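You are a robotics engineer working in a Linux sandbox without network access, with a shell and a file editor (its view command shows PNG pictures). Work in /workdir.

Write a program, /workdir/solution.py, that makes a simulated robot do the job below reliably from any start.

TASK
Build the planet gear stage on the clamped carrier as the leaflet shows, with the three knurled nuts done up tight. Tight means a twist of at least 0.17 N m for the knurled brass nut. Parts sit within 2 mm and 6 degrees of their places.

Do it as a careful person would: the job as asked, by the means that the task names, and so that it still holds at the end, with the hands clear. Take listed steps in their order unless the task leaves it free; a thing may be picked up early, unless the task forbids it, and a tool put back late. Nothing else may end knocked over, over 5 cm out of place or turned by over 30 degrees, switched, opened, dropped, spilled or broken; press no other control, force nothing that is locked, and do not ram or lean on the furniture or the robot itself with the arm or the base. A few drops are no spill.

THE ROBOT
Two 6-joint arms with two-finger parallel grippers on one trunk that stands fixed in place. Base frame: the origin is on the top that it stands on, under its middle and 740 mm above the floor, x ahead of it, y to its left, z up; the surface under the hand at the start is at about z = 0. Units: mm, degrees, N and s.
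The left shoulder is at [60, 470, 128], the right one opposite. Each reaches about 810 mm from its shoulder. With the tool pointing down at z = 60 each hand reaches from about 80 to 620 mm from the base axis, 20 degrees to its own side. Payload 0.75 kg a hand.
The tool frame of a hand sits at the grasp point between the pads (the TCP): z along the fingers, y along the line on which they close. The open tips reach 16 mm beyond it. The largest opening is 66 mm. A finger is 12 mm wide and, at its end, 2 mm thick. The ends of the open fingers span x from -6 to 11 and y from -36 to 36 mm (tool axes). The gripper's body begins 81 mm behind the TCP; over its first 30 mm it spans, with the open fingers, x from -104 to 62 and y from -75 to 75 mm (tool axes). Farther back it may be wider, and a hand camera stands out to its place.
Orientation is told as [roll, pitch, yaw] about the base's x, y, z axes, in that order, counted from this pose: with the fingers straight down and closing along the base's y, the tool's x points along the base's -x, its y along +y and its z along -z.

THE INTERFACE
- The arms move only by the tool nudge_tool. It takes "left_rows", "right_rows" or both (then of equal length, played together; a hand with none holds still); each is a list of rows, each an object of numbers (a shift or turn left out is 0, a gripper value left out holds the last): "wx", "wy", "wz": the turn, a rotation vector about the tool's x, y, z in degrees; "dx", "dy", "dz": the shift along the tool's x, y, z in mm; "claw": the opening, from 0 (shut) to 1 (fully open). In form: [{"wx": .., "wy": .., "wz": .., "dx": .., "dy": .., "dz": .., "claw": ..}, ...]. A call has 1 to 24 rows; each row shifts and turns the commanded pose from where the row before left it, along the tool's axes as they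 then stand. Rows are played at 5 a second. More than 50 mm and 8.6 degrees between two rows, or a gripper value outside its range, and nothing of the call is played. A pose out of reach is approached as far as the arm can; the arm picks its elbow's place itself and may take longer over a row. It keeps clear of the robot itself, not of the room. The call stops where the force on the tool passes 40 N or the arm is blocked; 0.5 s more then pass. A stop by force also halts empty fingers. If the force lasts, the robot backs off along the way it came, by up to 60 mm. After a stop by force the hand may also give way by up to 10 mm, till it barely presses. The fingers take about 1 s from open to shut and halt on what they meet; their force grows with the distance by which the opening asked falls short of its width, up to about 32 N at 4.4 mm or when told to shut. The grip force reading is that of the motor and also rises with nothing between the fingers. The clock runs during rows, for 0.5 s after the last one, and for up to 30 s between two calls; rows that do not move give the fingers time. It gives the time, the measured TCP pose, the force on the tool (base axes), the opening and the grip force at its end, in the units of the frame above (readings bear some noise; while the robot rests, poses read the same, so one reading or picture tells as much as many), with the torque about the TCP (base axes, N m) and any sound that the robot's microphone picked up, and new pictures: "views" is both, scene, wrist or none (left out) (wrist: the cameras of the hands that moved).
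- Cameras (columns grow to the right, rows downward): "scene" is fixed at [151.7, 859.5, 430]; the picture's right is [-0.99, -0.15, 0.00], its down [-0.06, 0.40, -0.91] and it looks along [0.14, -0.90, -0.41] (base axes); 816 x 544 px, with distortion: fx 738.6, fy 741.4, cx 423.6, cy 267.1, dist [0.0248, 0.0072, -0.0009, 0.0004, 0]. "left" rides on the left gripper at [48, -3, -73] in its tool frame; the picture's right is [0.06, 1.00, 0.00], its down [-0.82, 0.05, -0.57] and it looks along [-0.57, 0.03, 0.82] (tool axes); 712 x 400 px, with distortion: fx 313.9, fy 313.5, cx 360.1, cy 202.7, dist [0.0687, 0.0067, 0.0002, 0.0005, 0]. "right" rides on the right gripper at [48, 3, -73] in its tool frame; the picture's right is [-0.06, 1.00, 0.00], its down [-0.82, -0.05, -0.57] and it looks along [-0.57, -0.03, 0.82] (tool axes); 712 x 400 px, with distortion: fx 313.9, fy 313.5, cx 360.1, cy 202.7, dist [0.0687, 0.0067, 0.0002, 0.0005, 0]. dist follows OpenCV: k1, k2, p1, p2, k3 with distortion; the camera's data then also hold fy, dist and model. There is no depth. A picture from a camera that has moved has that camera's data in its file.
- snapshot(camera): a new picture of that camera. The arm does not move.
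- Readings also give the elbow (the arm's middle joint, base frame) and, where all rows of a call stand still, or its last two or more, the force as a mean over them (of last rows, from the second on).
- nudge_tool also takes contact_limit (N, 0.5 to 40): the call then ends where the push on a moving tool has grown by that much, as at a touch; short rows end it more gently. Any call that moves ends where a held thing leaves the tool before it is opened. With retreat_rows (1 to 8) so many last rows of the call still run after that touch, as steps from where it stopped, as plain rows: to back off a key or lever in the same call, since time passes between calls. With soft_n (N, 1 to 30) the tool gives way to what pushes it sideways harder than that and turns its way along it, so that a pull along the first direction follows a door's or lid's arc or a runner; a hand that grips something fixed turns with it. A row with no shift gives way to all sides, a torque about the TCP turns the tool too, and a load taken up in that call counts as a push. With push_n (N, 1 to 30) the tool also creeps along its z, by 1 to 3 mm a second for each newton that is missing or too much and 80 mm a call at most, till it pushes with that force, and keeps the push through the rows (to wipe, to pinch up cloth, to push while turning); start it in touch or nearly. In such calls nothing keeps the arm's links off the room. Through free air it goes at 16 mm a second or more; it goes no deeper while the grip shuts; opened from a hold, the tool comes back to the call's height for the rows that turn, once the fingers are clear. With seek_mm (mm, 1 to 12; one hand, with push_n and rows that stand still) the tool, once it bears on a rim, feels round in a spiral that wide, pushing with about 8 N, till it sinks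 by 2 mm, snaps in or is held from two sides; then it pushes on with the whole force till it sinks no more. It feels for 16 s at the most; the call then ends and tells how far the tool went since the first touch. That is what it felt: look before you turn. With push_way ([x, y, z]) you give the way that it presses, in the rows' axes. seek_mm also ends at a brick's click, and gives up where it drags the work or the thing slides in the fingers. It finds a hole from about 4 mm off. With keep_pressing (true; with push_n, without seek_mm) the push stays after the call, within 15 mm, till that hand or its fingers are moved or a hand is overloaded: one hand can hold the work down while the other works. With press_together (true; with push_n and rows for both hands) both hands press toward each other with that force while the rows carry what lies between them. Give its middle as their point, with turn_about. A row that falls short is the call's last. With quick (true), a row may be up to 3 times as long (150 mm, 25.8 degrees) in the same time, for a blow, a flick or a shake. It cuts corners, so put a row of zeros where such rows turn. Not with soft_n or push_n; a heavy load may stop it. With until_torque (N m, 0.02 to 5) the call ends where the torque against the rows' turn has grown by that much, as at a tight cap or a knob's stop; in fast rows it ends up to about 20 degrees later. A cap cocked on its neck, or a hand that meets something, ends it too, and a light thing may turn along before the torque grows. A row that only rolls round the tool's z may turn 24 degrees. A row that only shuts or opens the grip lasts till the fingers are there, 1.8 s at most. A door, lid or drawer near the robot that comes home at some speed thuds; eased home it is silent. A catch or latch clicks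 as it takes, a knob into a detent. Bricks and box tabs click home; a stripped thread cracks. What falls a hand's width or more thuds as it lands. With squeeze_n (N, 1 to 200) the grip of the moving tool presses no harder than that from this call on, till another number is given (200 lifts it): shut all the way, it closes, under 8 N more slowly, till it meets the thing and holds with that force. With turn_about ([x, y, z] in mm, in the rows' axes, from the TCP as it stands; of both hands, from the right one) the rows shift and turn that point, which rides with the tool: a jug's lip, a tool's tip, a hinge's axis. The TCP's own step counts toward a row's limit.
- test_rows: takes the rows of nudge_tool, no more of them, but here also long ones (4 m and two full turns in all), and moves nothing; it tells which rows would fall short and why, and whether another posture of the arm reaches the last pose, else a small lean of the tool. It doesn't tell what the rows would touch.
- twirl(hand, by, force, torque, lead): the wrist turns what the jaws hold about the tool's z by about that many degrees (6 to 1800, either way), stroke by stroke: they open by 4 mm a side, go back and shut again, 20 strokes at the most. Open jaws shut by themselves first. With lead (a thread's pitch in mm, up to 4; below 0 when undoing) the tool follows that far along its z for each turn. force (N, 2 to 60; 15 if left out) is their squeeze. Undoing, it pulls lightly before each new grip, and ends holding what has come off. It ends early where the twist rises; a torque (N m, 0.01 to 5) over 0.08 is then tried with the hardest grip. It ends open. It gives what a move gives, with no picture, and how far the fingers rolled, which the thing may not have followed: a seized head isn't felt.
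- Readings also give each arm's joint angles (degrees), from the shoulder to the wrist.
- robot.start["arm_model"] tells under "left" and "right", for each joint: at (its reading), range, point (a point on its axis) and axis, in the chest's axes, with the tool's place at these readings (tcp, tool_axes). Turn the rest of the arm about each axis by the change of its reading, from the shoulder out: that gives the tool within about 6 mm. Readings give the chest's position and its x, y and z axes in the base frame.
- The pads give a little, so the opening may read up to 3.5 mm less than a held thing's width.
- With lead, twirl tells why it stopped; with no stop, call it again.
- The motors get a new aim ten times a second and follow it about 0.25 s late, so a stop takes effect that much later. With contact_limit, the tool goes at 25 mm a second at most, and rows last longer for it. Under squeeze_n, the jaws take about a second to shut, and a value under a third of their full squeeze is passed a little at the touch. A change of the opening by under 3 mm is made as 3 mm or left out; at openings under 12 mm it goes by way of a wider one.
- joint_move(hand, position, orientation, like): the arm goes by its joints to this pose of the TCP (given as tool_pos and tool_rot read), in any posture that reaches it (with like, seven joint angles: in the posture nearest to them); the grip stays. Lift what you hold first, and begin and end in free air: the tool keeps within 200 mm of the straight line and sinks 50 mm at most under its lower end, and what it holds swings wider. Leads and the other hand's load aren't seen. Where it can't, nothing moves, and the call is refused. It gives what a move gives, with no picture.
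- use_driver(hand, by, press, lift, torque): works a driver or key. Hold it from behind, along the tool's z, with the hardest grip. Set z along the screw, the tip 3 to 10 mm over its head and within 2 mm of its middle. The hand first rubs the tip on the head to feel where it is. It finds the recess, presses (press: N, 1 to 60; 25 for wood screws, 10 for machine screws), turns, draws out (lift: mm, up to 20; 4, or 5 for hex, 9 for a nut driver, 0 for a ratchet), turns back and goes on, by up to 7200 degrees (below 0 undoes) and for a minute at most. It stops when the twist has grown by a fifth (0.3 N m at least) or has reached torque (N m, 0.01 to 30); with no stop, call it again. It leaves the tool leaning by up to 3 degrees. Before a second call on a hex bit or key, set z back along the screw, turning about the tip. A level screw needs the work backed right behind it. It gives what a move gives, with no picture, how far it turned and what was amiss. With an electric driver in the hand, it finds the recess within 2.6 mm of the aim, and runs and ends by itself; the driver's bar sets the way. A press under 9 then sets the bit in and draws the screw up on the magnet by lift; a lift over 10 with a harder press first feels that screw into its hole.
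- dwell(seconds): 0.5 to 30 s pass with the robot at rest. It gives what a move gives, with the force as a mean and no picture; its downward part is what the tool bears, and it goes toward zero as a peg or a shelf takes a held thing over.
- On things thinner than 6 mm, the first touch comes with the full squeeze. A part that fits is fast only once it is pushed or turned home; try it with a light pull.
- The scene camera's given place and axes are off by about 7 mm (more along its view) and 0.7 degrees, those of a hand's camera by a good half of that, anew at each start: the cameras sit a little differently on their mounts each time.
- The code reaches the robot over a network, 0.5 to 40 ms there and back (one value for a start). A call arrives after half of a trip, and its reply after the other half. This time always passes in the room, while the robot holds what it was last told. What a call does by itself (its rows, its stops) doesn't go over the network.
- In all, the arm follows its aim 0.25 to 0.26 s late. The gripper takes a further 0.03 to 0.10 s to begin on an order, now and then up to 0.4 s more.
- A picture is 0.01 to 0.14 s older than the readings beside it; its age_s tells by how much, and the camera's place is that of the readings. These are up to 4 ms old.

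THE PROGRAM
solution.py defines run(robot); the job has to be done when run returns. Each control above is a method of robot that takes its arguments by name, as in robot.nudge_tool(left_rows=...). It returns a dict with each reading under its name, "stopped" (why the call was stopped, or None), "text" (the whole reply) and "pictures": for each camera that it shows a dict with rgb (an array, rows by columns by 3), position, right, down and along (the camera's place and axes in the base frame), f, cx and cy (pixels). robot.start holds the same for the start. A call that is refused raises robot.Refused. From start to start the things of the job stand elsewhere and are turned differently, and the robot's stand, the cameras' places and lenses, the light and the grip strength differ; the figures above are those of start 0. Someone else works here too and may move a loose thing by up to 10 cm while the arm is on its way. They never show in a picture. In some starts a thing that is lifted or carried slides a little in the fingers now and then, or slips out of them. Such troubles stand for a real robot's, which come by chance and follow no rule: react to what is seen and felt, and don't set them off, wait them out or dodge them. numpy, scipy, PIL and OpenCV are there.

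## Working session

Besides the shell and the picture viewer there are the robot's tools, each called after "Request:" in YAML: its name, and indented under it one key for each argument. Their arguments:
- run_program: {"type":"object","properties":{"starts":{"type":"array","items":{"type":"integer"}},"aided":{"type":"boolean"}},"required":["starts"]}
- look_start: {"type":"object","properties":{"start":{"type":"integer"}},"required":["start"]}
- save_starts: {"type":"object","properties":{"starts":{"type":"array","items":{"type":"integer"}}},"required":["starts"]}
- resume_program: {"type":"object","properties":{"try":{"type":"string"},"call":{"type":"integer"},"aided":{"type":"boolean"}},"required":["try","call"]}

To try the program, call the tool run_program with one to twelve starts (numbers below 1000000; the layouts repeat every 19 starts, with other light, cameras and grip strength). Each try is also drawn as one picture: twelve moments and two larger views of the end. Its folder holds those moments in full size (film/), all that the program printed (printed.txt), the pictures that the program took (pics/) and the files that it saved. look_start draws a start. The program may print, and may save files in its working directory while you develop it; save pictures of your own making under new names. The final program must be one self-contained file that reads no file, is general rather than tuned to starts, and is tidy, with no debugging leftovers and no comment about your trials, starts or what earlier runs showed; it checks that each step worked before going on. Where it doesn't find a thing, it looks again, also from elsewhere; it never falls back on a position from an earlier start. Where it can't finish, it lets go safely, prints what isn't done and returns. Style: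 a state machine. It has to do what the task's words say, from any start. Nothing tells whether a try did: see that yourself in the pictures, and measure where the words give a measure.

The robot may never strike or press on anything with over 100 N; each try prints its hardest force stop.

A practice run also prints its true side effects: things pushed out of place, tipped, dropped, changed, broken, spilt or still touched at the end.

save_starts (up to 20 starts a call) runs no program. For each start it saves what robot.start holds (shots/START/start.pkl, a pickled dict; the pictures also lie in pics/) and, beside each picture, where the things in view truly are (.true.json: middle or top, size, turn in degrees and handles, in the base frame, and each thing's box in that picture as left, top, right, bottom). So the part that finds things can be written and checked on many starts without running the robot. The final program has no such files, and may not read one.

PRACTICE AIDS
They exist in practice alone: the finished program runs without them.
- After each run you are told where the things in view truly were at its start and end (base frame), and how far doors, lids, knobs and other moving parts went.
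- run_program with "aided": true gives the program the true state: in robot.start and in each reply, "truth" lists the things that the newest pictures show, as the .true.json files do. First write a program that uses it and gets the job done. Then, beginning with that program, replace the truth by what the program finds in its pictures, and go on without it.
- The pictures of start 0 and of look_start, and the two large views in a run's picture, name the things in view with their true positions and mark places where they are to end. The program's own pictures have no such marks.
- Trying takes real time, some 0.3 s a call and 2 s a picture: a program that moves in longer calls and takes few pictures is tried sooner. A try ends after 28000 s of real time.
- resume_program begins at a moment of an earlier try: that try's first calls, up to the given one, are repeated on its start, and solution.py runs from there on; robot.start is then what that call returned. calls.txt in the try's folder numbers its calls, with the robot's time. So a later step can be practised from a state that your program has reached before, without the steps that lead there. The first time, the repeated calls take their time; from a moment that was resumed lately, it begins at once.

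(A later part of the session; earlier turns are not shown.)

```bash
cd /workdir; grep -n "def \|^class " src/*  | head -200
```

```text
src/10_geometry.py:7:def rot(vector):
src/10_geometry.py:12:def rotvec(matrix):
src/10_geometry.py:17:def pose(rotation=None, position=(0, 0, 0)):
src/10_geometry.py:25:def upright(x, y, z=0.0, yaw=0.0):
src/10_geometry.py:29:def shifted(frames, by):
src/10_geometry.py:36:def spun(frame, angle, about):
src/10_geometry.py:41:def stepped(frame, step):
src/10_geometry.py:46:def step_between(a, b):
src/10_geometry.py:51:def inverse(frame):
src/10_geometry.py:55:def apply(frame, points):
src/10_geometry.py:59:def apply_all(frames, points):
src/10_geometry.py:64:def polar(radius, angle):
src/10_geometry.py:68:def bearing_of(vector):
src/10_geometry.py:72:def yaw_of(frame):
src/10_geometry.py:76:def tilt_of(frames):
src/10_geometry.py:80:def lean_of(tools):
src/10_geometry.py:84:def wrap(angle, period=360.0):
src/10_geometry.py:88:def norm(vector):
src/10_geometry.py:92:def dot(a, b):
src/10_geometry.py:96:def unit(vectors):
src/20_edges.py:3:class Shape:
src/20_edges.py:14:    def __init__(self, rims=(), sides=(), lines=(), tubes=()):
src/20_edges.py:18:    def moved(self, x, y, z, yaw=0.0):
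src/20_edges.py:21:        def xy(item):
src/20_edges.py:29:    def __add__(self, other):
src/20_edges.py:33:    def samples(self, eye, spacing):
src/20_edges.py:58:    def hides(self, points, eye, margin=-0.25):
src/20_edges.py:74:    def gap(self, points):
src/20_edges.py:89:class Fit:
src/20_edges.py:96:class View:
src/20_edges.py:99:    def __init__(self, picture):
src/20_edges.py:110:    def eye(self):
src/20_edges.py:113:    def without(self, mask):
src/20_edges.py:119:    def project(self, points):
src/20_edges.py:130:    def rays(self, pixels):
src/20_edges.py:135:    def on_level(self, pixels, z):
src/20_edges.py:140:    def shows(self, pixels, border=3):
src/20_edges.py:146:    def edges(self, shape, frame, cover=(), pitch=3.0):
src/20_edges.py:161:    def normals(self, frame, points, tangents):
src/20_edges.py:167:    def nearest_edges(self, pixels, normals, reach):
src/20_edges.py:182:    def match(self, frame, points, tangents, weights, reach):
src/20_edges.py:192:    def fit(self, shape, frame, spread, cover=(), reaches=(4, 3, 2, 1.5, 1.5), prior=None):
src/20_edges.py:213:    def find(self, shape, frame, spread, cover=()):
src/20_edges.py:225:    def search(self, shape, frame, radius, cover=()):
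src/20_edges.py:243:    def edge_maps(self):
src/20_edges.py:258:    def cast(self):
src/20_edges.py:266:    def tint(self):
src/20_edges.py:273:    def warm(self):
src/20_edges.py:278:    def metals(self):
src/20_edges.py:284:    def marked(self):
src/20_edges.py:289:def filled(pieces, size):
src/20_edges.py:297:def grown(mask, pixels):
src/30_fingers.py:14:def finger_corners(opening):
src/30_fingers.py:20:def finger_shape(opening):
src/30_fingers.py:28:def finger_points(opening, heights=(0, 5, 11, 18, 26, 35, 46, 60)):
src/30_fingers.py:38:def blank_fingers(view, tool, opening):
src/30_fingers.py:52:def camera_mount(view, tool, opening):
src/40_shapes.py:11:def carrier_shape():
src/40_shapes.py:36:def turned(rims, sides, tubes):
src/40_shapes.py:42:def hoop(radius, z):
src/40_shapes.py:51:class Kind:
src/40_shapes.py:65:    def height(self):
src/40_shapes.py:69:    def radius(self):
src/40_shapes.py:73:    def area(self):
src/40_shapes.py:79:    def grey(self):
src/40_shapes.py:83:    def broad(self):
src/40_shapes.py:87:    def reversible(self):
src/40_shapes.py:91:    def outline(self):
src/40_shapes.py:103:    def hoops(self):
src/40_shapes.py:107:    def rest(self, tilt):
src/40_shapes.py:147:class Slot:
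src/40_shapes.py:157:    def clear(self):
src/40_shapes.py:161:    def frame(self, carrier, height, turn=0.0):
src/40_shapes.py:165:def leaflet():
src/45_spotting.py:4:class Part:
src/45_spotting.py:17:    def middle(self):
src/45_spotting.py:22:    def frame(self):
src/45_spotting.py:26:    def perched(self):
src/45_spotting.py:30:    def shape(self):
src/45_spotting.py:35:    def lying(self):
src/45_spotting.py:39:    def period(self):
src/45_spotting.py:43:    def span(self, hold):
src/45_spotting.py:47:    def opening(self, hold):
src/45_spotting.py:50:    def face(self, frame):
src/45_spotting.py:55:    def perch(self, middle):
src/45_spotting.py:61:    def resembles(self, other):
src/45_spotting.py:64:    def pieces(self, view):
src/45_spotting.py:67:    def shown(self, view):
src/45_spotting.py:73:def patches(view, mask):
src/45_spotting.py:82:def guesses(view):
src/45_spotting.py:94:def matched(view, part, leeway):
src/45_spotting.py:118:def aligned(view, part, leeway):
src/45_spotting.py:124:def agreement(view, part):
src/45_spotting.py:146:def settle(view, part, leeway):
src/45_spotting.py:170:def examine(views, lead):
src/45_spotting.py:183:def examine_broad(views, lead):
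src/45_spotting.py:198:def glint(view, part):
src/45_spotting.py:206:def triangulated(views, part):
src/45_spotting.py:208:    def fitted(tilt, turn, leeway=4):
src/45_spotting.py:231:def near(a, b):
src/45_spotting.py:235:def overlap(a, b):
src/45_spotting.py:240:def spot_parts(view):
src/50_kinematics.py:8:def wrist_of(tools):
src/50_kinematics.py:12:class Chain:
src/50_kinematics.py:18:    def __init__(self, start, hand):
src/50_kinematics.py:30:    def links(self, angles):
src/50_kinematics.py:40:    def forward(self, angles):
src/50_kinematics.py:43:    def rates(self, angles, about=None):
src/50_kinematics.py:49:    def load(self, angles):
src/50_kinematics.py:58:    def posture(self, tools):
src/50_kinematics.py:73:    def solve(self, tools):
src/50_kinematics.py:77:    def margins(self, angles):
src/50_kinematics.py:80:    def room_to_roll(self, angles, way):
src/50_kinematics.py:85:class Calibration:
src/50_kinematics.py:96:    def __init__(self):
src/50_kinematics.py:101:    def carrier(self):
src/50_kinematics.py:105:    def table(self):
src/50_kinematics.py:109:    def watched(self):
src/50_kinematics.py:112:    def watch(self, place, spread):
src/50_kinematics.py:118:    def terms(chain, angles):
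src/50_kinematics.py:121:    def error(self, hand, chain, angles):
src/50_kinematics.py:124:    def travelled(self, hand, change):
src/50_kinematics.py:128:    def sensitivity(self, hand, chain, angles, frame, on_carrier):
src/50_kinematics.py:140:    def spread(self, rates, scatter):
src/50_kinematics.py:143:    def update(self, rates, spread, step, info):
src/60_arm.py:3:class Blocked(Exception):
src/60_arm.py:7:class Slipped(Exception):
src/60_arm.py:11:class Arm:
src/60_arm.py:20:    def __init__(self, robot, hand, calibration):
src/60_arm.py:31:    def read(self, reply):
src/60_arm.py:42:    def resync(self):
src/60_arm.py:46:    def anchor(self):
src/60_arm.py:58:    def error(self):
src/60_arm.py:62:    def tool(self):
src/60_arm.py:66:    def joints_for(self, target):
src/60_arm.py:74:    def margins(self, targets):
src/60_arm.py:78:    def within_reach(self, target):
src/60_arm.py:84:    def nudge(self, rows, look=False, **options):
src/60_arm.py:97:    def play(self, legs, end, opening=None, look=False, **options):
src/60_arm.py:112:    def rows(a, b):
src/60_arm.py:120:    def path(self, start, end, inward, shares):
src/60_arm.py:134:    def legs(self, start, end, pace, inward):
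src/60_arm.py:147:    def go(self, target, pace=ROW_SHIFT, inward=0.0, **options):
src/60_arm.py:155:    def rise(self, by, pace=25.0, **options):
src/60_arm.py:163:    def dip(self, target, rise=0.0, circle=0.0, twist=0.0, about=None, **options):
src/60_arm.py:190:    def probe(self, target, **options):
src/60_arm.py:196:    def learn_lag(self, target, share=0.6):
src/60_arm.py:201:    def roll(self, angle, step=ROW_ROLL, still=0, look=False):
src/60_arm.py:211:    def twist(self):
src/60_arm.py:215:    def grip(self, opening, **options):
src/60_arm.py:219:    def raw_view(self):
src/60_arm.py:225:    def find_mount(self):
src/60_arm.py:231:    def view(self):
src/60_arm.py:237:    def sight(self, view, shape, frame, on_carrier, scatter, least, cover=()):
src/65_table.py:3:class Table:
src/65_table.py:11:    def __init__(self, calibration):
src/65_table.py:21:    def take_in(self, view):
src/65_table.py:47:    def fit(self, slot, turn):
src/65_table.py:54:    def on_carrier(self, place):
src/65_table.py:57:    def lose(self, kind):
src/65_table.py:63:    def add_lead(self, lead):
src/65_table.py:70:    def next_lead(self, last=None):
src/65_table.py:77:    def blank_known(self, view, kind, but=None):
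src/65_table.py:85:    def traces(self, view):
src/65_table.py:101:    def support(self, points):
src/65_table.py:110:    def carve(self, view, known):
src/65_table.py:120:    def forget(self, part):
src/65_table.py:123:    def credible(self, kind):
src/65_table.py:129:    def relief(self, without=None):
src/65_table.py:144:    def gap(self, points, without):
src/65_table.py:153:    def under(self, relief, points):
src/65_table.py:157:    def widened(self, relief, by):
src/65_table.py:161:    def crowding(self, relief, points):
src/65_table.py:170:def outlook(arm, azimuth, radius, roll):
src/65_table.py:177:class Survey:
src/65_table.py:180:    def __init__(self, arms):
src/65_table.py:187:    def outlooks_of(self, arm):
src/65_table.py:199:    def suspect(self, everywhere, near=None, spread=70.0):
src/65_table.py:205:    def done(self):
src/65_table.py:208:    def next_view(self, active):
src/65_table.py:210:        def worth(entry):
src/65_table.py:220:def locate_carrier(view):
src/70_plan.py:13:def grasp(kind, tilt, twist, lean, aside=0.0):
src/70_plan.py:31:def grasps(kind, tilt):
src/70_plan.py:39:def headings(period, first=0.0):
src/70_plan.py:43:def poses(part, turns):
src/70_plan.py:47:def roll_allowed(lean):
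src/70_plan.py:52:def opening_to_ring(tool):
src/70_plan.py:60:class Move:
src/70_plan.py:72:class Planner:
src/70_plan.py:79:    def __init__(self, arms, table):
src/70_plan.py:83:    def strain(self, arm, tools, lift):
src/70_plan.py:93:    def body_cost(self, tools, relief):
src/70_plan.py:97:    def at_table(self, arm, part, turns, holds, relief):
src/70_plan.py:110:    def at_carrier(self, arm, slot, holds, height, relief):
src/70_plan.py:123:    def fetch(self, slot, parts, active):
src/70_plan.py:144:    def shift(self, ways, onward):
src/70_plan.py:175:    def strokes(self, slot, active):
src/70_plan.py:191:    def push(self, astray, active):
src/70_plan.py:204:    def overlook(self, place, ways, arms):
```

```bash
cd /workdir; cat src/45_spotting.py; cat tmp/eb.py; cat tmp/eb.txt | head -80
```

```text
# ---------------------------------------------------------------- spotting loose parts

@dataclass(eq=False)
class Part:
    """A loose part; heading is where its top end points if it lies, else its turn."""

    kind: Kind
    tilt: float
    place: np.ndarray
    heading: float = 0.0
    score: float = 0.0
    level: float = 0.0      # how high over the table it rests
    sure: bool = False      # it is known to be a thing of its own, however near to others
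    cant: tuple = (0, 0)    # the turn about x and y by which a broad part is propped askew

    @property
    def middle(self):
        rest = self.kind.rest(self.tilt) @ pose(None, UP * self.kind.height / 2)
        return stepped(upright(*self.place, self.level, self.heading) @ rest, np.r_[0, 0, 0, self.cant, 0])

    @property
    def frame(self):
        return self.middle @ pose(None, -UP * self.kind.height / 2)

    @property
    def perched(self):
        return self.kind.broad and self.level != 0

    @property
    def shape(self):
        """Its edges about its middle."""
        return (self.kind.outline if self.tilt else self.kind.shape).moved(0, 0, -self.kind.height / 2)

    @property
    def lying(self):
        return self.tilt % 180 != 0

    @property
    def period(self):
        """The change of heading after which it is the same again; 0 if any will do."""
        return (180 if self.kind.reversible else 360) if self.lying else self.kind.period

    def span(self, hold):
        """How wide the fingers must open to pass it."""
        return np.ptp(apply(inverse(hold), self.kind.hoops)[..., 1]) if self.tilt else self.kind.width

    def opening(self, hold):
        return min(self.span(hold) + (16 if self.tilt else 24), FULL_OPENING)

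    def face(self, frame):
        """Takes its heading from a pose in which it was seen."""
        if self.period:
            self.heading += wrap(bearing_of(frame[:2, 2 * self.lying]) - self.heading, self.period)

    def perch(self, middle):
        """Takes its place, level, cant and heading from a pose in which it was seen."""
        self.place, self.level = middle[:2, 3], middle[2, 3] - self.kind.height / 2
        self.cant = tilt_of(middle) * unit(np.cross(UP, middle[:3, 2]))[:2]
        self.face(stepped(middle, np.r_[0, 0, 0, -self.cant, 0]))

    def resembles(self, other):
        return (self.kind, self.tilt) == (other.kind, other.tilt) and near(self, other)

    def pieces(self, view):
        return view.project(apply(self.frame, self.kind.hoops))

    def shown(self, view):
        """How much of it, and of a margin round it, lies in the clear part of the view."""
        pixels = self.pieces(view).reshape(-1, 2)
        return view.shows(pixels + 4 * unit(pixels - pixels.mean(0))).mean()


def patches(view, mask):
    """The middle and the area of each patch of a mask."""
    mask = cv2.morphologyEx((mask & view.free).astype(np.uint8), cv2.MORPH_CLOSE, np.ones((3, 3)))
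    for contour in cv2.findContours(mask, cv2.RETR_CCOMP, cv2.CHAIN_APPROX_NONE)[0]:
        if cv2.contourArea(contour, oriented=True) < -8:
            moments = cv2.moments(contour)
            yield np.array([moments['m10'], moments['m01']]) / moments['m00'], moments['m00']


def guesses(view):
    """Standing parts that could make the patches of the view, roughly placed."""
    for mask in (view.marked, view.warm):
        for pixel, area in patches(view, mask):
            distance = norm(view.on_level(pixel, 10)[0] - view.eye)
            area *= (distance / view.focal[0]) ** 2
            for kind in KINDS if distance < 600 else ():
                if 0.4 * kind.width ** 2 < area < 12 * kind.radius * max(kind.radius, kind.height / 1.5):
                    top_face = mask is view.warm and kind.colour is STEEL
                    yield Part(kind, 0, view.on_level(pixel, kind.height if top_face else kind.height / 2)[0, :2])


def matched(view, part, leeway):
    """The part, shifted to where its outline and the pixels of its colour overlap best; that share is its score."""
    pieces, scale = part.pieces(view), view.focal[0] / norm(part.middle[:3, 3] - view.eye)
    if np.ptp(pieces, axis=(0, 1)).max() > max(view.free.shape) or scale > 8:
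        return replace(part, score=0.0)
    rim, span = int(2 + 4 * scale), int(1 + leeway * scale)
    corner = pieces.min((0, 1)).astype(int) - rim
    size = pieces.max((0, 1)).astype(int) + rim + 1 - corner
    body = filled(pieces - corner, size[::-1])
    halo = grown(body, rim) & ~body
    if part.lying and part.kind.grey:
        end = int(part.frame[:3, 2] @ (view.eye - part.middle[:3, 3]) > 0)
        body &= ~filled(np.split(pieces - corner, 2, axis=1)[end], body.shape)
    free, alike = (cv2.warpAffine(layer, np.c_[np.eye(2), span - corner], size + 2 * span)
                   for layer in (view.free.astype(np.uint8), view.metals[int(part.kind.grey)]))
    alike = alike * free
    both, inside, outside = (cv2.matchTemplate(layer.astype(np.float32), mask.astype(np.float32), cv2.TM_CCORR)
                             for layer, mask in ((alike, body), (free, body), (alike, halo)))
    share = both / (0.8 * inside + 0.2 * body.sum() + 2 * outside + 1)
    shift = np.array(np.unravel_index(share.argmax(), share.shape))[::-1] - span
    place = view.on_level(view.project(part.middle[:3, 3]) + shift, part.middle[2, 3])[0, :2]
    return replace(part, place=place, score=float(share.max()))


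def aligned(view, part, leeway):
    """The part with the heading and the place that suit the view best."""
    turns = range(0, part.period if part.lying else 1, 15)
    return max((matched(view, replace(part, heading=heading), leeway) for heading in turns), key=SCORE)


def agreement(view, part):
    """How well the colours bear out a part: it fills its outline, and the table shows round it."""
    pieces, scale = part.pieces(view), view.focal[0] / norm(part.frame[:3, 3] - view.eye)
    inner, outer = 1 + 2.5 * scale, 3 + 7 * scale
    corner = np.maximum(pieces.min((0, 1)) - outer, 0).astype(int)
    window = tuple(slice(first, max(int(last), 0)) for first, last in zip(corner, pieces.max((0, 1)) + outer))[::-1]
    free, tint, marked = view.free[window], view.tint[window], view.marked[window]
    if not free.any():
        return 0.0
    body = filled(pieces - corner, free.shape)
    ends = view.project(apply(part.frame, [hoop(part.kind.bore, z) for z in (0, part.kind.height)])) - corner
    body &= ~(filled(ends[:1], free.shape) & filled(ends[1:], free.shape))
    apart = cv2.distanceTransform((~body).astype(np.uint8), cv2.DIST_L2, 3)
    inside, halo = body & free, (apart > inner) & (apart < outer) & free
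    if inside.sum() < 12 or halo.sum() < 12:
        return 0.0
    warmest = tint[inside][np.argsort(-tint[inside][:, 0])[:inside.sum() // 8]]
    off_colour = norm((np.median(warmest, axis=0) - part.kind.colour) / (0.5, 0.5, 1.2))
    full = (marked | (tint[..., 2] < -0.15))[inside].mean()
    return full * (1 - marked[halo].mean()) ** 1.5 * np.exp(-off_colour ** 2)


def settle(view, part, leeway):
    """Shifts and turns the part on the table to where it fits the picture; scores it, and gives the fit's own score.

    The shiny sides of a lying part mirror the table, so it goes by its colour; a standing one goes by its edges.
    """
    if part.lying:
        for step in (12, 6, 3):
            fit = max((matched(view, replace(part, heading=part.heading + turn), leeway) for turn in (0, -step, step)), key=SCORE)
            part.place, part.heading = fit.place, fit.heading
        part.score = fit.score * agreement(view, part)
        return fit.score
    starts = [view.search(part.shape, part.middle @ upright(0, 0, 0, turn), 1.5 * leeway)
              for turn in np.arange(0, part.period or 1, 10)]
    fit = max((view.fit(part.shape, start, [leeway, leeway, 2, 1, 1, 3], reaches=(3, 2, 2)) for start in starts), key=SCORE)
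    if part.perched:
        fit = max(fit, view.find(part.shape, fit.pose, np.diag(np.square([4, 4, 4, 3, 3, 3]))), key=SCORE)
        part.perch(fit.pose)
    else:
        part.place = view.on_level(view.project(fit.pose[:3, 3]), part.middle[2, 3])[0, :2]
        part.face(fit.pose)
    part.score = np.sqrt(fit.score) * agreement(view, part)
    return fit.score


def examine(views, lead):
    """How a stray part rests, by a view from above and one from the side."""
    options = []
    for tilt in lead.kind.tilts:
        option = aligned(views[0], replace(lead, tilt=tilt), 25)
        settle(views[0], option, 10)
        option = triangulated(views, option)
        fit = np.prod([settle(view, replace(option), 4) for view in views]) ** (0.5 if option.lying else 0.3)
        propped = option.tilt not in lead.kind.tilts or option.level != lead.level
        options.append(replace(option, score=fit * (0.88 if propped else 1) * glint(views[0], option)))
    return max(options, key=SCORE)


def examine_broad(views, lead):
    """The same for the ring or the plate, which may have come down askew on other things."""
    shape, part = lead.kind.outline.moved(0, 0, -lead.kind.height / 2), replace(lead)
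    cants = [(0, 0)] + [polar(by, way) for by in (15, 30) for way in range(0, 360, 60)]
    starts = [views[0].search(shape, replace(lead, level=level, cant=cant).middle, 60) for level in (5, 30, 55) for cant in cants]
    fits = sorted((views[0].fit(shape, start, [20, 20, 20, 12, 12, 1], reaches=(9, 6, 4, 3, 2)) for start in starts), key=SCORE)
    pairs = [(fit, views[1].find(shape, fit.pose, np.diag(np.square([2.5, 2.5, 2.5, 4, 4, 1])))) for fit in fits[-10:]]
    above, beside = max(pairs, key=lambda pair: pair[0].score * pair[1].score)
    part.perch(beside.pose)
    if norm(part.cant) < 4 and part.level < 6:
        part.level, part.cant = 0.0, (0, 0)
    fit = np.prod([settle(view, part, 3) for view in views[::-1]]) ** 0.5
    return replace(part, score=fit * (norm(above.pose[:3, 3] - beside.pose[:3, 3]) < 9) * (norm(part.cant) < 45))


def glint(view, part):
    """How streaked the part's place is: about 1 on a small steel part, and much less on paper or plastic of its grey."""
    body = cv2.erode(filled(part.pieces(view), view.free.shape).astype(np.uint8), np.ones((3, 3))) > 0
    if not (part.kind.grey and (body & view.free).any()):
        return 1.0
    return min(view.edge_maps.max(0)[body & view.free].mean() / 0.65, 1.2)


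def triangulated(views, part):
    """The part with the height, and if it lies the tilt and the heading, that suit all views."""
    def fitted(tilt, turn, leeway=4):
        return [matched(view, replace(sight, tilt=sight.tilt + tilt, heading=sight.heading + turn), leeway)
                for view, sight in zip(views, sights)]

    sights = [replace(part) for _ in views]
    if part.lying:
        sights = fitted(0, 0, 20)
        for step in (14, 14, 7, 7, 3):
            steps = [(0, 0), (step, 0), (-step, 0), (0, step / 2), (0, -step / 2)]
            sights = max((fitted(*change) for change in steps), key=lambda fits: sum(map(SCORE, fits)))
    else:
        settle(views[1], sights[1], 12)
    rays = [unit(sight.middle[:3, 3] - view.eye) for view, sight in zip(views, sights)]
    across = [np.eye(3) - np.outer(ray, ray) for ray in rays]
    seen = sights[0]
    pulls = [matrix @ (view.eye - seen.middle[:3, 3]) for matrix, view in zip(across, views)]
    middle = seen.middle[:3, 3] + np.linalg.solve(sum(across) + 0.003 * np.eye(3), sum(pulls))
    level, tilt = seen.level + middle[2] - seen.middle[2, 3], min(part.kind.tilts, key=lambda tilt: abs(tilt - seen.tilt))
    if abs(level - part.level) < 6 and abs(tilt - seen.tilt) < 15:
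        return replace(seen, place=middle[:2], tilt=tilt)
    return replace(seen, place=middle[:2], level=float(np.clip(level, 0, STAGE_TOP)))


def near(a, b):
    return norm(a.place - b.place) < 0.8 * (a.kind.radius + b.kind.radius) + 8


def overlap(a, b):
    """Whether two parts are taken for sightings of one thing."""
    return a.resembles(b) if a.sure and b.sure else near(a, b)


def spot_parts(view):
    """The loose parts that the view shows standing."""
    tried, found = [], []
    for score, part in sorted(((agreement(view, part), part) for part in guesses(view)), key=lambda g: -g[0]):
        rivals = [other for other in tried if overlap(part, other)]
        if score > 0.15 and sum(map(part.resembles, rivals)) < 2 and all(other.score < score + 0.2 for other in rivals):
            settle(view, part, 5)
            tried.append(part)
    for part in sorted(tried, key=lambda part: -part.score):
        if part.score > 0.3 and not any(overlap(part, other) for other in found):
            found.append(part)
    return [part for part in found if part.shown(view) > (0.7 if part.kind.broad else 0.95)]


from ck import *
import re,time
def cases():
    for run in sorted(os.path.basename(d) for d in glob.glob('/workdir/runs/02*')):
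        if not os.path.exists(f'/workdir/runs/{run}/vw'): continue
        fs=sorted(int(f[-8:-4]) for f in glob.glob(f'/workdir/runs/{run}/vw/*.pkl'))
        for l in open(f'/workdir/runs/{run}/out.txt'):
            m=re.match(r'(\d+) \d+s   EXAMINED (ring|plate)',l)
            if m: n=int(m[1]); yield run,fs[fs.index(n)-1],n,m[2]
def leadof(V,k):
    v=V[0]; d=v.e['tool'][:3,:3]@GAZE; p=v.eye+200*d; return Part(k,0,p[:2])
if __name__=='__main__':
  for i,(run,a,b,name) in enumerate(cases()):
    if i%2!=int(sys.argv[1]): continue
    V=[vw(run,a),vw(run,b)]; lead=leadof(V,K[name]); t0=time.time(); p=examine_broad(V,lead)
    T=[x for v in V for x in v.e['truth'] if NAMES.get(x['name'])==name and norm(x['centre'][:2]-lead.place)<75]
    print(name,'T' if T else 'F','%.2f'%p.score,'cant %.0f l%.0f'%(norm(p.cant),p.level),run[2]+run[-3:],b,'%s t%d d%.0f'%((p.middle[:3,3]-T[0]['centre']).round(),T[0]['tilt'],norm(T[0]['centre'][:2]-lead.place)) if T else p.place.round(),'%.0fs'%(time.time()-t0),flush=True)
plate F 0.00 cant 11 l21 0116 743 [243.  -3.] 4s
plate F 0.00 cant 12 l22 0116 686 [258. -22.] 5s
plate F 0.00 cant 12 l41 0116 856 [ 550. -139.] 5s
plate F 0.00 cant 21 l29 0116 707 [597. 375.] 5s
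plate F 0.00 cant 30 l61 0119 524 [299.   1.] 4s
plate F 0.00 cant 45 l-15 0116 803 [621. 192.] 4s
plate F 0.00 cant 46 l-8 0116 818 [ 641. -217.] 4s
plate F 0.05 cant 15 l22 0116 693 [ 634. -433.] 5s
plate F 0.05 cant 22 l47 0116 770 [ 589. -460.] 5s
plate F 0.10 cant 19 l23 0119 538 [560. 447.] 4s
plate F 0.11 cant 12 l-7 0119 508 [363. 297.] 3s
plate F 0.11 cant 13 l17 0119 485 [555. 458.] 5s
plate F 0.12 cant 16 l62 0116 807 [583. 402.] 5s
plate F 0.13 cant 13 l41 0119 542 [600. 441.] 3s
plate F 0.13 cant 15 l43 0119 488 [600. 441.] 3s
plate F 0.14 cant 26 l39 0116 796 [602. 380.] 5s
plate F 0.14 cant 30 l51 0116 841 [609. 461.] 4s
plate F 0.15 cant 14 l53 0116 711 [588. 388.] 5s
plate F 0.17 cant 19 l38 0119 519 [269.   7.] 4s
plate F 0.17 cant 37 l21 0119 535 [639. 524.] 4s
plate F 0.19 cant 11 l57 0119 493 [265.  15.] 5s
plate F 0.19 cant 28 l31 0116 737 [612. 470.] 5s
plate F 0.19 cant 29 l52 0119 469 [300.   7.] 3s
plate F 0.19 cant 30 l46 0119 482 [633. 502.] 3s
plate F 0.20 cant 26 l62 0119 474 [306.  44.] 5s
plate F 0.21 cant 18 l-2 0116 831 [ 547. -143.] 5s
plate F 0.26 cant 18 l43 0116 759 [218. -39.] 5s
plate F 0.30 cant 26 l63 0116 762 [223. -10.] 4s
plate F 0.35 cant 12 l97 0116 700 [20. 53.] 4s
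plate F 0.44 cant 13 l91 0116 827 [17. 91.] 4s
plate F 0.69 cant 36 l-13 0116 777 [ 666. -206.] 4s
plate F 0.80 cant 35 l-26 0116 718 [618. 173.] 4s
plate F 0.80 cant 39 l-13 0119 499 [696. 232.] 3s
plate F 0.80 cant 44 l-15 0116 731 [618. 191.] 4s
plate F 0.81 cant 38 l-14 0119 515 [694. 230.] 3s
plate T 0.00 cant 14 l67 0119 521 [ 5. 10.  6.] t13 d75 4s
plate T 0.00 cant 9 l38 0116 783 [-20. 137.  19.] t30 d74 4s
plate T 0.26 cant 17 l46 0116 748 [-13. 123.  28.] t30 d73 4s
plate T 0.56 cant 13 l58 0119 467 [ 1.  3. -3.] t13 d69 5s
plate T 0.57 cant 30 l16 0116 682 [-0.  2. -2.] t30 d9 5s
plate T 0.57 cant 30 l17 0116 787 [-1.  2. -2.] t30 d23 5s
plate T 0.58 cant 30 l20 0116 754 [-1. -0.  1.] t30 d16 5s
plate T 0.59 cant 13 l59 0119 505 [ 1.  1. -2.] t13 d55 4s
plate T 0.59 cant 30 l17 0116 812 [-0.  2. -2.] t30 d24 4s
plate T 0.61 cant 13 l59 0119 529 [ 1.  1. -1.] t13 d52 5s
plate T 0.62 cant 30 l17 0116 765 [-0.  2. -2.] t30 d29 5s
plate T 0.63 cant 13 l57 0119 531 [ 0.  2. -3.] t13 d59 3s
plate T 0.64 cant 13 l59 0119 503 [-1.  1. -1.] t13 d63 4s
plate T 0.66 cant 14 l58 0119 527 [ 0.  1. -3.] t13 d63 3s
ring F 0.00 cant 1 l20 4145 321 [290. -84.] 3s
ring F 0.00 cant 15 l1 4145 270 [285. -68.] 3s
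ring F 0.00 cant 23 l11 4145 367 [636. 399.] 3s
ring F 0.00 cant 24 l14 4145 307 [628. 397.] 3s
ring F 0.00 cant 25 l18 4145 444 [627. 396.] 4s
ring F 0.00 cant 26 l53 4145 280 [585. 412.] 2s
ring F 0.00 cant 30 l49 4145 434 [ 427. -259.] 3s
ring F 0.00 cant 36 l42 4145 211 [475.  53.] 2s
ring F 0.15 cant 28 l26 4145 386 [324. 178.] 3s
ring F 0.16 cant 33 l35 4145 448 [620. 348.] 3s
ring F 0.16 cant 33 l38 4145 283 [611. 351.] 3s
ring F 0.16 cant 36 l38 4145 267 [ 303. -103.] 3s
ring F 0.17 cant 13 l57 4145 285 [577. 380.] 3s
ring F 0.17 cant 15 l24 4145 278 [626. 373.] 3s
ring F 0.17 cant 16 l51 4145 461 [426. 186.] 3s
ring F 0.18 cant 14 l11 4145 373 [613. 344.] 3s
ring F 0.18 cant 15 l15 4145 236 [613. 344.] 4s
ring F 0.18 cant 16 l45 4145 395 [ 107. -465.] 2s
ring F 0.18 cant 19 l2 4145 244 [616. 345.] 3s
ring F 0.18 cant 21 l29 4145 363 [627. 366.] 3s
ring F 0.18 cant 27 l46 4145 442 [506. 544.] 3s
ring F 0.19 cant 13 l26 4145 260 [624. 372.] 3s
ring F 0.19 cant 27 l31 4145 291 [617. 345.] 3s
ring F 0.20 cant 1 l60 4145 246 [577. 391.] 3s
ring F 0.20 cant 13 l26 4145 390 [624. 373.] 2s
ring F 0.20 cant 31 l25 4145 376 [614. 345.] 3s
ring F 0.20 cant 34 l11 4145 454 [623. 347.] 3s
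ring F 0.20 cant 36 l47 4145 439 [623. 355.] 4s
ring F 0.20 cant 38 l43 4145 365 [581. 401.] 2s
ring F 0.21 cant 15 l6 4145 251 [619. 345.] 3s
ring F 0.21 cant 17 l16 4145 239 [588. 402.] 3s
```

```bash
cd /workdir; cat src/80_job.py | head -360
```

```text
# ---------------------------------------------------------------- the job

class State(Enum):
    LOCATE = auto()     # find the carrier
    CALIBRATE = auto()  # show it to both hands' cameras
    SEARCH = auto()     # look over the table
    INSPECT = auto()    # look from above and from the side at what may be a stray part
    CHOOSE = auto()     # pick a part for the next slot, and a way to take it
    APPROACH = auto()   # bring the hand over the part and make sure of it
    GRASP = auto()
    CARRY = auto()
    SET_DOWN = auto()   # leave the part where, or as, it is better to take
    INSERT = auto()     # feel for the hole, pin or stud
    LOWER = auto()      # bring the part down to its seat and let go
    START_NUT = auto()  # turn a nut onto its thread before the fingers first let go of it
    REACH_NUT = auto()  # bring the hand that can turn it best over it
    TURN_NUT = auto()   # one stroke of the wrist
    CHECK = auto()      # see that the part sits
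    PRESS = auto()
    CENTRE = auto()     # see that the ring lies in the middle of its play
    PUSH = auto()
    LOST = auto()       # the part has left the fingers
    BACK_OFF = auto()   # a move was stopped
    END = auto()


class Job:
    """The state machine; each state is the method of its name, which returns the next state."""

    SCATTER = [0.4, 0.4, 0.4, 0.12, 0.12, 0.08]     # of the carrier's seen pose, beyond what the calibration explains
    SNUG = 0.17             # N m, as read: a nut that resists so much has met its seat
    TIGHT = 0.23            # N m, as read: the twist asked for, and what the wrist's friction may add
    STALLS = 8              # strokes at its seat, each of which still takes a nut a degree or two further
    SWUNG = 15              # degrees by which a part may tip in the fingers before it is set down and taken anew
    PATIENCE = 24           # setbacks for one slot

    def __init__(self, robot):
        self.calibration = Calibration()
        self.arms = [Arm(robot, hand, self.calibration) for hand in HANDS]
        self.table = Table(self.calibration)
        self.survey = Survey(self.arms)
        self.planner = Planner(self.arms, self.table)
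        self.state, self.resume = State.LOCATE, State.LOCATE
        self.todo = leaflet()
        self.arm = None         # the one at work
        self.move = None
        self.held = None        # the pose of the part in the fingers, in the tool's axes
        self.seen = None        # the pose in which the part was last seen on the carrier
        self.setbacks = self.searches = self.presses = self.pushes = 0
        self.turned = 0.0       # degrees through which the nut at hand has been run down
        self.stalls = []        # the greatest twist of each stroke in which it stood fast
        self.trouble = None

    def run(self):
        while self.state is not State.END:
            self.step()
        self.end()

    def step(self):
        try:
            self.state = getattr(self, self.state.name.lower())()
        except Slipped:
            self.state = self.setback(State.LOST, 'it slipped from the fingers')
        except Blocked as blocked:
            if self.state is not State.BACK_OFF:
                self.resume = self.state
            self.state = self.setback(State.BACK_OFF, str(blocked))

    def setback(self, state, trouble):
        self.setbacks, self.trouble = self.setbacks + 1, trouble
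        return state if self.setbacks < self.PATIENCE else State.END

    # ---- where things are

    @property
    def slot(self):
        return self.todo[0]

    @property
    def carrier(self):
        return self.calibration.carrier

    def standing(self, part):
        return shifted(part.frame, self.calibration.table * UP)

    @property
    def grasp_pose(self):
        return self.standing(self.move.part) @ self.move.hold

    def slot_pose(self, height):
        return self.slot.frame(self.carrier, height, self.move.turn)

    def aim(self, height):
        """The tool's pose that puts the foot of the held part at a height in its slot."""
        return self.slot_pose(height) @ inverse(self.held)

    @property
    def height(self):
        return (self.arm.tool @ self.held)[2, 3] - self.calibration.table

    @property
    def seen_height(self):
        return self.seen[2, 3] - self.calibration.table

    @property
    def offset(self):
        return norm((self.arm.tool @ self.held)[:2, 3] - self.slot_pose(0)[:2, 3])

    # ---- looking

    def see_carrier(self, view):
        cover = [] if self.held is None else [(self.slot.kind.shape, self.arm.tool @ self.held)]
        return self.arm.sight(view, self.table.built, self.carrier, True, self.SCATTER, 0.3, cover).score >= 0.3

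    def see_part(self, view):
        """Finds the part that is to be taken anew; tells whether it is there."""
        part = self.move.part
        if part.lying or part.perched:
            return self.settles(view, 4)
        scatter = [0.3, 0.3, 0.8, 1, 1, 3 if part.period else 0.1]
        fit = self.arm.sight(view, part.shape, shifted(part.middle, self.calibration.table * UP), False, scatter, 0.25)
        if fit.score >= 0.25:
            part.place = self.calibration.watched[:2, 3]
            part.face(fit.pose)
        return fit.score >= 0.25

    def settles(self, view, leeway):
        """The same for a part that has fallen over or lies on other things."""
        part = self.move.part
        return settle(view if part.perched else self.table.blank_known(view, part.kind, part), part, leeway) > 0.4

    def see_held(self, view):
        """Finds how the part sits in the fingers, also if it has slid or swung; tells whether it was seen.

        One that was taken lying shows little more than its end, so only its slide along itself is found.
        """
        def fitted(swing, spread, turn):
            start, axes = pose(rot([0, swing, 0]) @ held[:3, :3], held[:3, 3]), np.kron(np.eye(2), turn[:3, :3])
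            return view.find(shape, tool @ start, axes @ np.diag(np.square(spread)) @ axes.T)

        part, tool = self.move.part, self.arm.tool
        pinch = pose(None, apply(inverse(self.held), [3, 0, TIP - part.kind.hold / 2]))
        shape, held = part.shape.moved(*(UP * part.kind.height / 2 - pinch[:3, 3])), self.held @ pinch
        if part.lying:
            fit = fitted(0, [1.5, 1.5, 5, 0.7, 0.7, 0.7], tool @ held)
        else:
            roll = 5 if part.kind is RING else 1.5
            fit = fitted(0, [1, 0.5, 1, roll / 2, 2, 1.5], tool)
            for swings, gain in (([0], 0.08), ([-50, -30, -15, 15, 30, 50], 0.12)):
                slid = max((fitted(swing, [3, 0.7, 4.5, roll, 10, 4], tool) for swing in swings), key=SCORE)
                fit = slid if slid.score > fit.score + gain else fit
                if fit.score > 0.55:
                    break
        if fit.score > 0.3:
            self.held = inverse(tool) @ fit.pose @ inverse(pinch)
        return fit.score > 0.3

    def see_work(self):
        view = self.arm.view()
        self.see_carrier(view)
        self.see_held(view)

    def see_placed(self, view, height, leeway):
        """The fit of the part that was let go at about this height in its slot."""
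        spread = np.diag(np.square([1.0, 1, leeway, 2, 2, 2]))
        return view.find(self.slot.kind.shape, self.slot_pose(height), spread, [(self.table.built, self.carrier)])

    # ---- moving

    @property
    def arms_in_turn(self):
        return sorted(self.arms, key=lambda arm: arm is not self.arm)

    def use(self, arm):
        """Puts an arm to work, after the other has made room."""
        for other in self.arms:
            if other is not arm and self.arm is not arm:
                self.arm = other
                self.travel(outlook(other, 0, 230, 0), opening=FULL_OPENING)
        self.arm = arm

    def hand_points(self):
        points = np.vstack([BODY, finger_points(self.arm.opening)])
        if self.held is not None:
            points = np.vstack([points, apply(self.held, self.slot.kind.hoops).reshape(-1, 3)[::3]])
        return points

    def too_low(self, tool):
        """By how much the hand or its load would hang under the height of travel."""
        return CLEAR - apply(tool, self.hand_points())[:, 2].min()

    def travel(self, target, opening=None, look=False):
        """Goes to a pose at the height of travel, and round whatever stands higher."""
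        arm = self.arm
        if self.too_low(arm.tool) > 15:
            arm.rise(self.too_low(arm.tool))
        if not arm.anchored:
            arm.anchor()
        descends = self.too_low(target) > 15
        over = arm.within_reach(shifted(target, UP * self.too_low(target) * descends))
        inward = self.planner.inward(arm, over, self.hand_points())
        arm.go(over, inward=inward, opening=opening, look=look and not descends)
        if descends:
            arm.go(arm.within_reach(target), pace=20, look=look)

    def home_in(self, target, aside, below, above):
        """Dips to a pose, which target() gives, until the tool is near enough; tells whether it is."""
        for _ in range(5):
            miss = self.arm.tool[:3, 3] - target()[:3, 3]
            if norm(miss[:2]) < aside and -below < miss[2] < above:
                return True
            self.arm.probe(target())
        return norm(self.arm.tool[:3, 3] - target()[:3, 3]) < 2 * aside

    def let_go(self, opening):
        self.arm.grip(opening)
        self.held = None

    # ---- the states

    def locate(self):
        self.use(self.arms[1])
        self.survey.suspect(0.05, np.array([290.0, 0.0]), 110)
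        while not self.survey.done:
            arm, tool = self.survey.next_view(self.arm)
            self.use(arm)
            self.travel(tool, opening=FULL_OPENING, look=True)
            arm.find_mount()
            frame = locate_carrier(arm.view())
            if frame is not None:
                self.calibration.state[Calibration.CARRIER] = (*frame[:2, 3], 0, yaw_of(frame))
                if self.see_carrier(arm.view()):
                    return State.CALIBRATE
        self.trouble = 'the carrier was not found'
        return State.END

    def calibrate(self):
        for arm in self.arms_in_turn:
            self.use(arm)
            for back, height in ((130, 200), (50, 120)):
                out = unit((self.carrier[:3, 3] - arm.chain.shoulder) * (1, 1, 0))
                tool = pose(rot([0, 0, bearing_of(out)]) @ TOOL_DOWN, self.carrier[:3, 3] - back * out + height * UP)
                tools = np.array([shifted(tool, (ahead, 0, 0)) for ahead in range(0, 100, 5)])
                self.travel(tools[np.argmax(arm.margins(tools)[:, 0] > 2)], opening=FULL_OPENING, look=True)
                if back > 100:
                    arm.find_mount()
                view = arm.view()
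                self.see_carrier(view)
                self.table.take_in(view)
        self.survey.suspect(1.0)
        return State.SEARCH

    def lacks(self, kind):
        return len(self.table.credible(kind)) < sum(slot.kind is kind for slot in self.todo)

    def search(self):
        """The first search covers the whole table; later ones end when the part, or a lead to it, is found."""
        table, kind = self.table, self.slot.kind
        while not self.survey.done and (not self.searches or self.lacks(kind) and not table.leads):
            arm, tool = self.survey.next_view(self.arm)
            self.use(arm)
            self.travel(tool, opening=FULL_OPENING, look=True)
            table.take_in(arm.view())
        self.searches += 1
        return State.INSPECT if self.lacks(kind) and table.leads else State.CHOOSE

    def inspect(self):
        table, beside = self.table, None
        lead = table.next_lead()
        above = self.look_at(lead, [-UP], self.arms_in_turn)
        if above:
            table.take_in(above)
            lead = table.next_lead(lead)
            heading = aligned(above, replace(lead, tilt=90), 15).heading
            beside = self.look_at(lead, [np.r_[polar(1, heading + turn), -1] for turn in (-90, 90)], [self.arm]) or above
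        if beside and lead.kind.broad:
            part = examine_broad([above, beside], lead)
        else:
            part = beside and examine([table.blank_known(view, lead.kind) for view in (above, beside)], lead)
        if not part or part.score < (0.45 if lead.sure else 0.6):
            table.blanks.append(lead.place)
            return State.SEARCH
        part = replace(part, score=2.0, sure=True)
        table.forget(part)
        table.parts.append(part)
        return State.CHOOSE

    def choose(self):
        if not self.todo:
            return State.END
        kind = self.slot.kind
        parts = self.table.credible(kind)[:sum(slot.kind is kind for slot in self.todo)]
        parts = [part for part in parts if part.score > min(0.3, parts[0].score / 2)]
        parts = [part for part in parts if part.tilt or part.level] or parts
        self.move = self.planner.fetch(self.slot, parts, self.arm)
        if np.isfinite(self.move.cost):
            self.table.lose(None)
            return State.APPROACH
        self.setbacks += 5
        self.table.parts = [part for part in self.table.parts if part not in parts]
        self.table.lose(kind)
        self.survey.suspect(1.0)
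        return self.setback(State.SEARCH, 'it lies out of reach' if parts else 'it was not found')

    def look_at(self, lead, ways, arms):
        """A view of a lead from near, or None if no arm can get there."""
        arm, tool = self.planner.overlook(lead.middle[:3, 3], ways, arms)
        if arm is None:
            return None
        self.use(arm)
        self.travel(tool, opening=FULL_OPENING, look=True)
        return arm.view()

    def approach(self):
        move, part = self.move, self.move.part
        self.use(move.arm)
        self.travel(self.grasp_pose @ HOVER @ pose(None, [30 * part.lying, 0, 0]), opening=FULL_OPENING, look=True)
        view = self.arm.view()
        if not self.confirms(view):
            return self.missing('it was not where it had been seen')
        self.calibration.watch(part.place, 5)
        self.see_part(view)
        over = apply(part.frame, part.kind.hoops)[..., 2].max() - apply(self.grasp_pose, [3, 0, TIP])[2] + 10
        self.arm.go(shifted(self.grasp_pose, over * UP), pace=25, opening=part.opening(move.hold), look=True)
        return State.GRASP if self.see_part(self.arm.view()) else self.missing('it was not where it had been seen')

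    def confirms(self, view):
        """Whether the view shows the part that is to be taken, rather than nothing or something else."""
        part = self.move.part
        if part.tilt or part.level:
            return self.settles(view, 8)
        seen = [other for other in self.table.take_in(view) if overlap(other, part)]
        fits = settle(view, part, 8) > 0.35 or any(map(part.resembles, seen))
        return fits and all(part.resembles(other) or other.score < max(part.score + 0.15, 0.45) for other in seen)

    def missing(self, trouble):
        """The part is not where, or not as, it was seen."""
        part = self.move.part
        self.table.parts = [other for other in self.table.parts if not (part.resembles(other) or other.tilt or other.level)]
        self.table.lose(part.kind)
        self.planner.shunned.append((self.move.arm, self.grasp_pose))
        self.survey.suspect(0.3, part.place)
        return self.setback(State.SEARCH, trouble)

    def grasp(self):
        arm, part, hold = self.arm, self.move.part, self.move.hold
        arm.probe(self.grasp_pose, look=True)
        self.see_part(arm.view())
        self.home_in(lambda: self.grasp_pose, 2.0, 2.5, 1.5)
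        arm.grip(0, squeeze_n=200)
        if not min(part.kind.width, part.span(hold)) - 4 < arm.opening < part.span(hold) + 3:
            self.let_go(part.opening(hold))
            return self.missing('the fingers did not close on it')
        arm.laden = True
        self.table.forget(part)
        self.held = inverse(arm.tool) @ self.standing(part)
        self.held[1, 3] -= apply(self.held @ hold, [3, 0, TIP - 3])[1]
        arm.rise(max(self.too_low(arm.tool), 30), look=True)
        self.see_held(arm.view())
        return State.SET_DOWN if self.move.rest else State.CARRY
```

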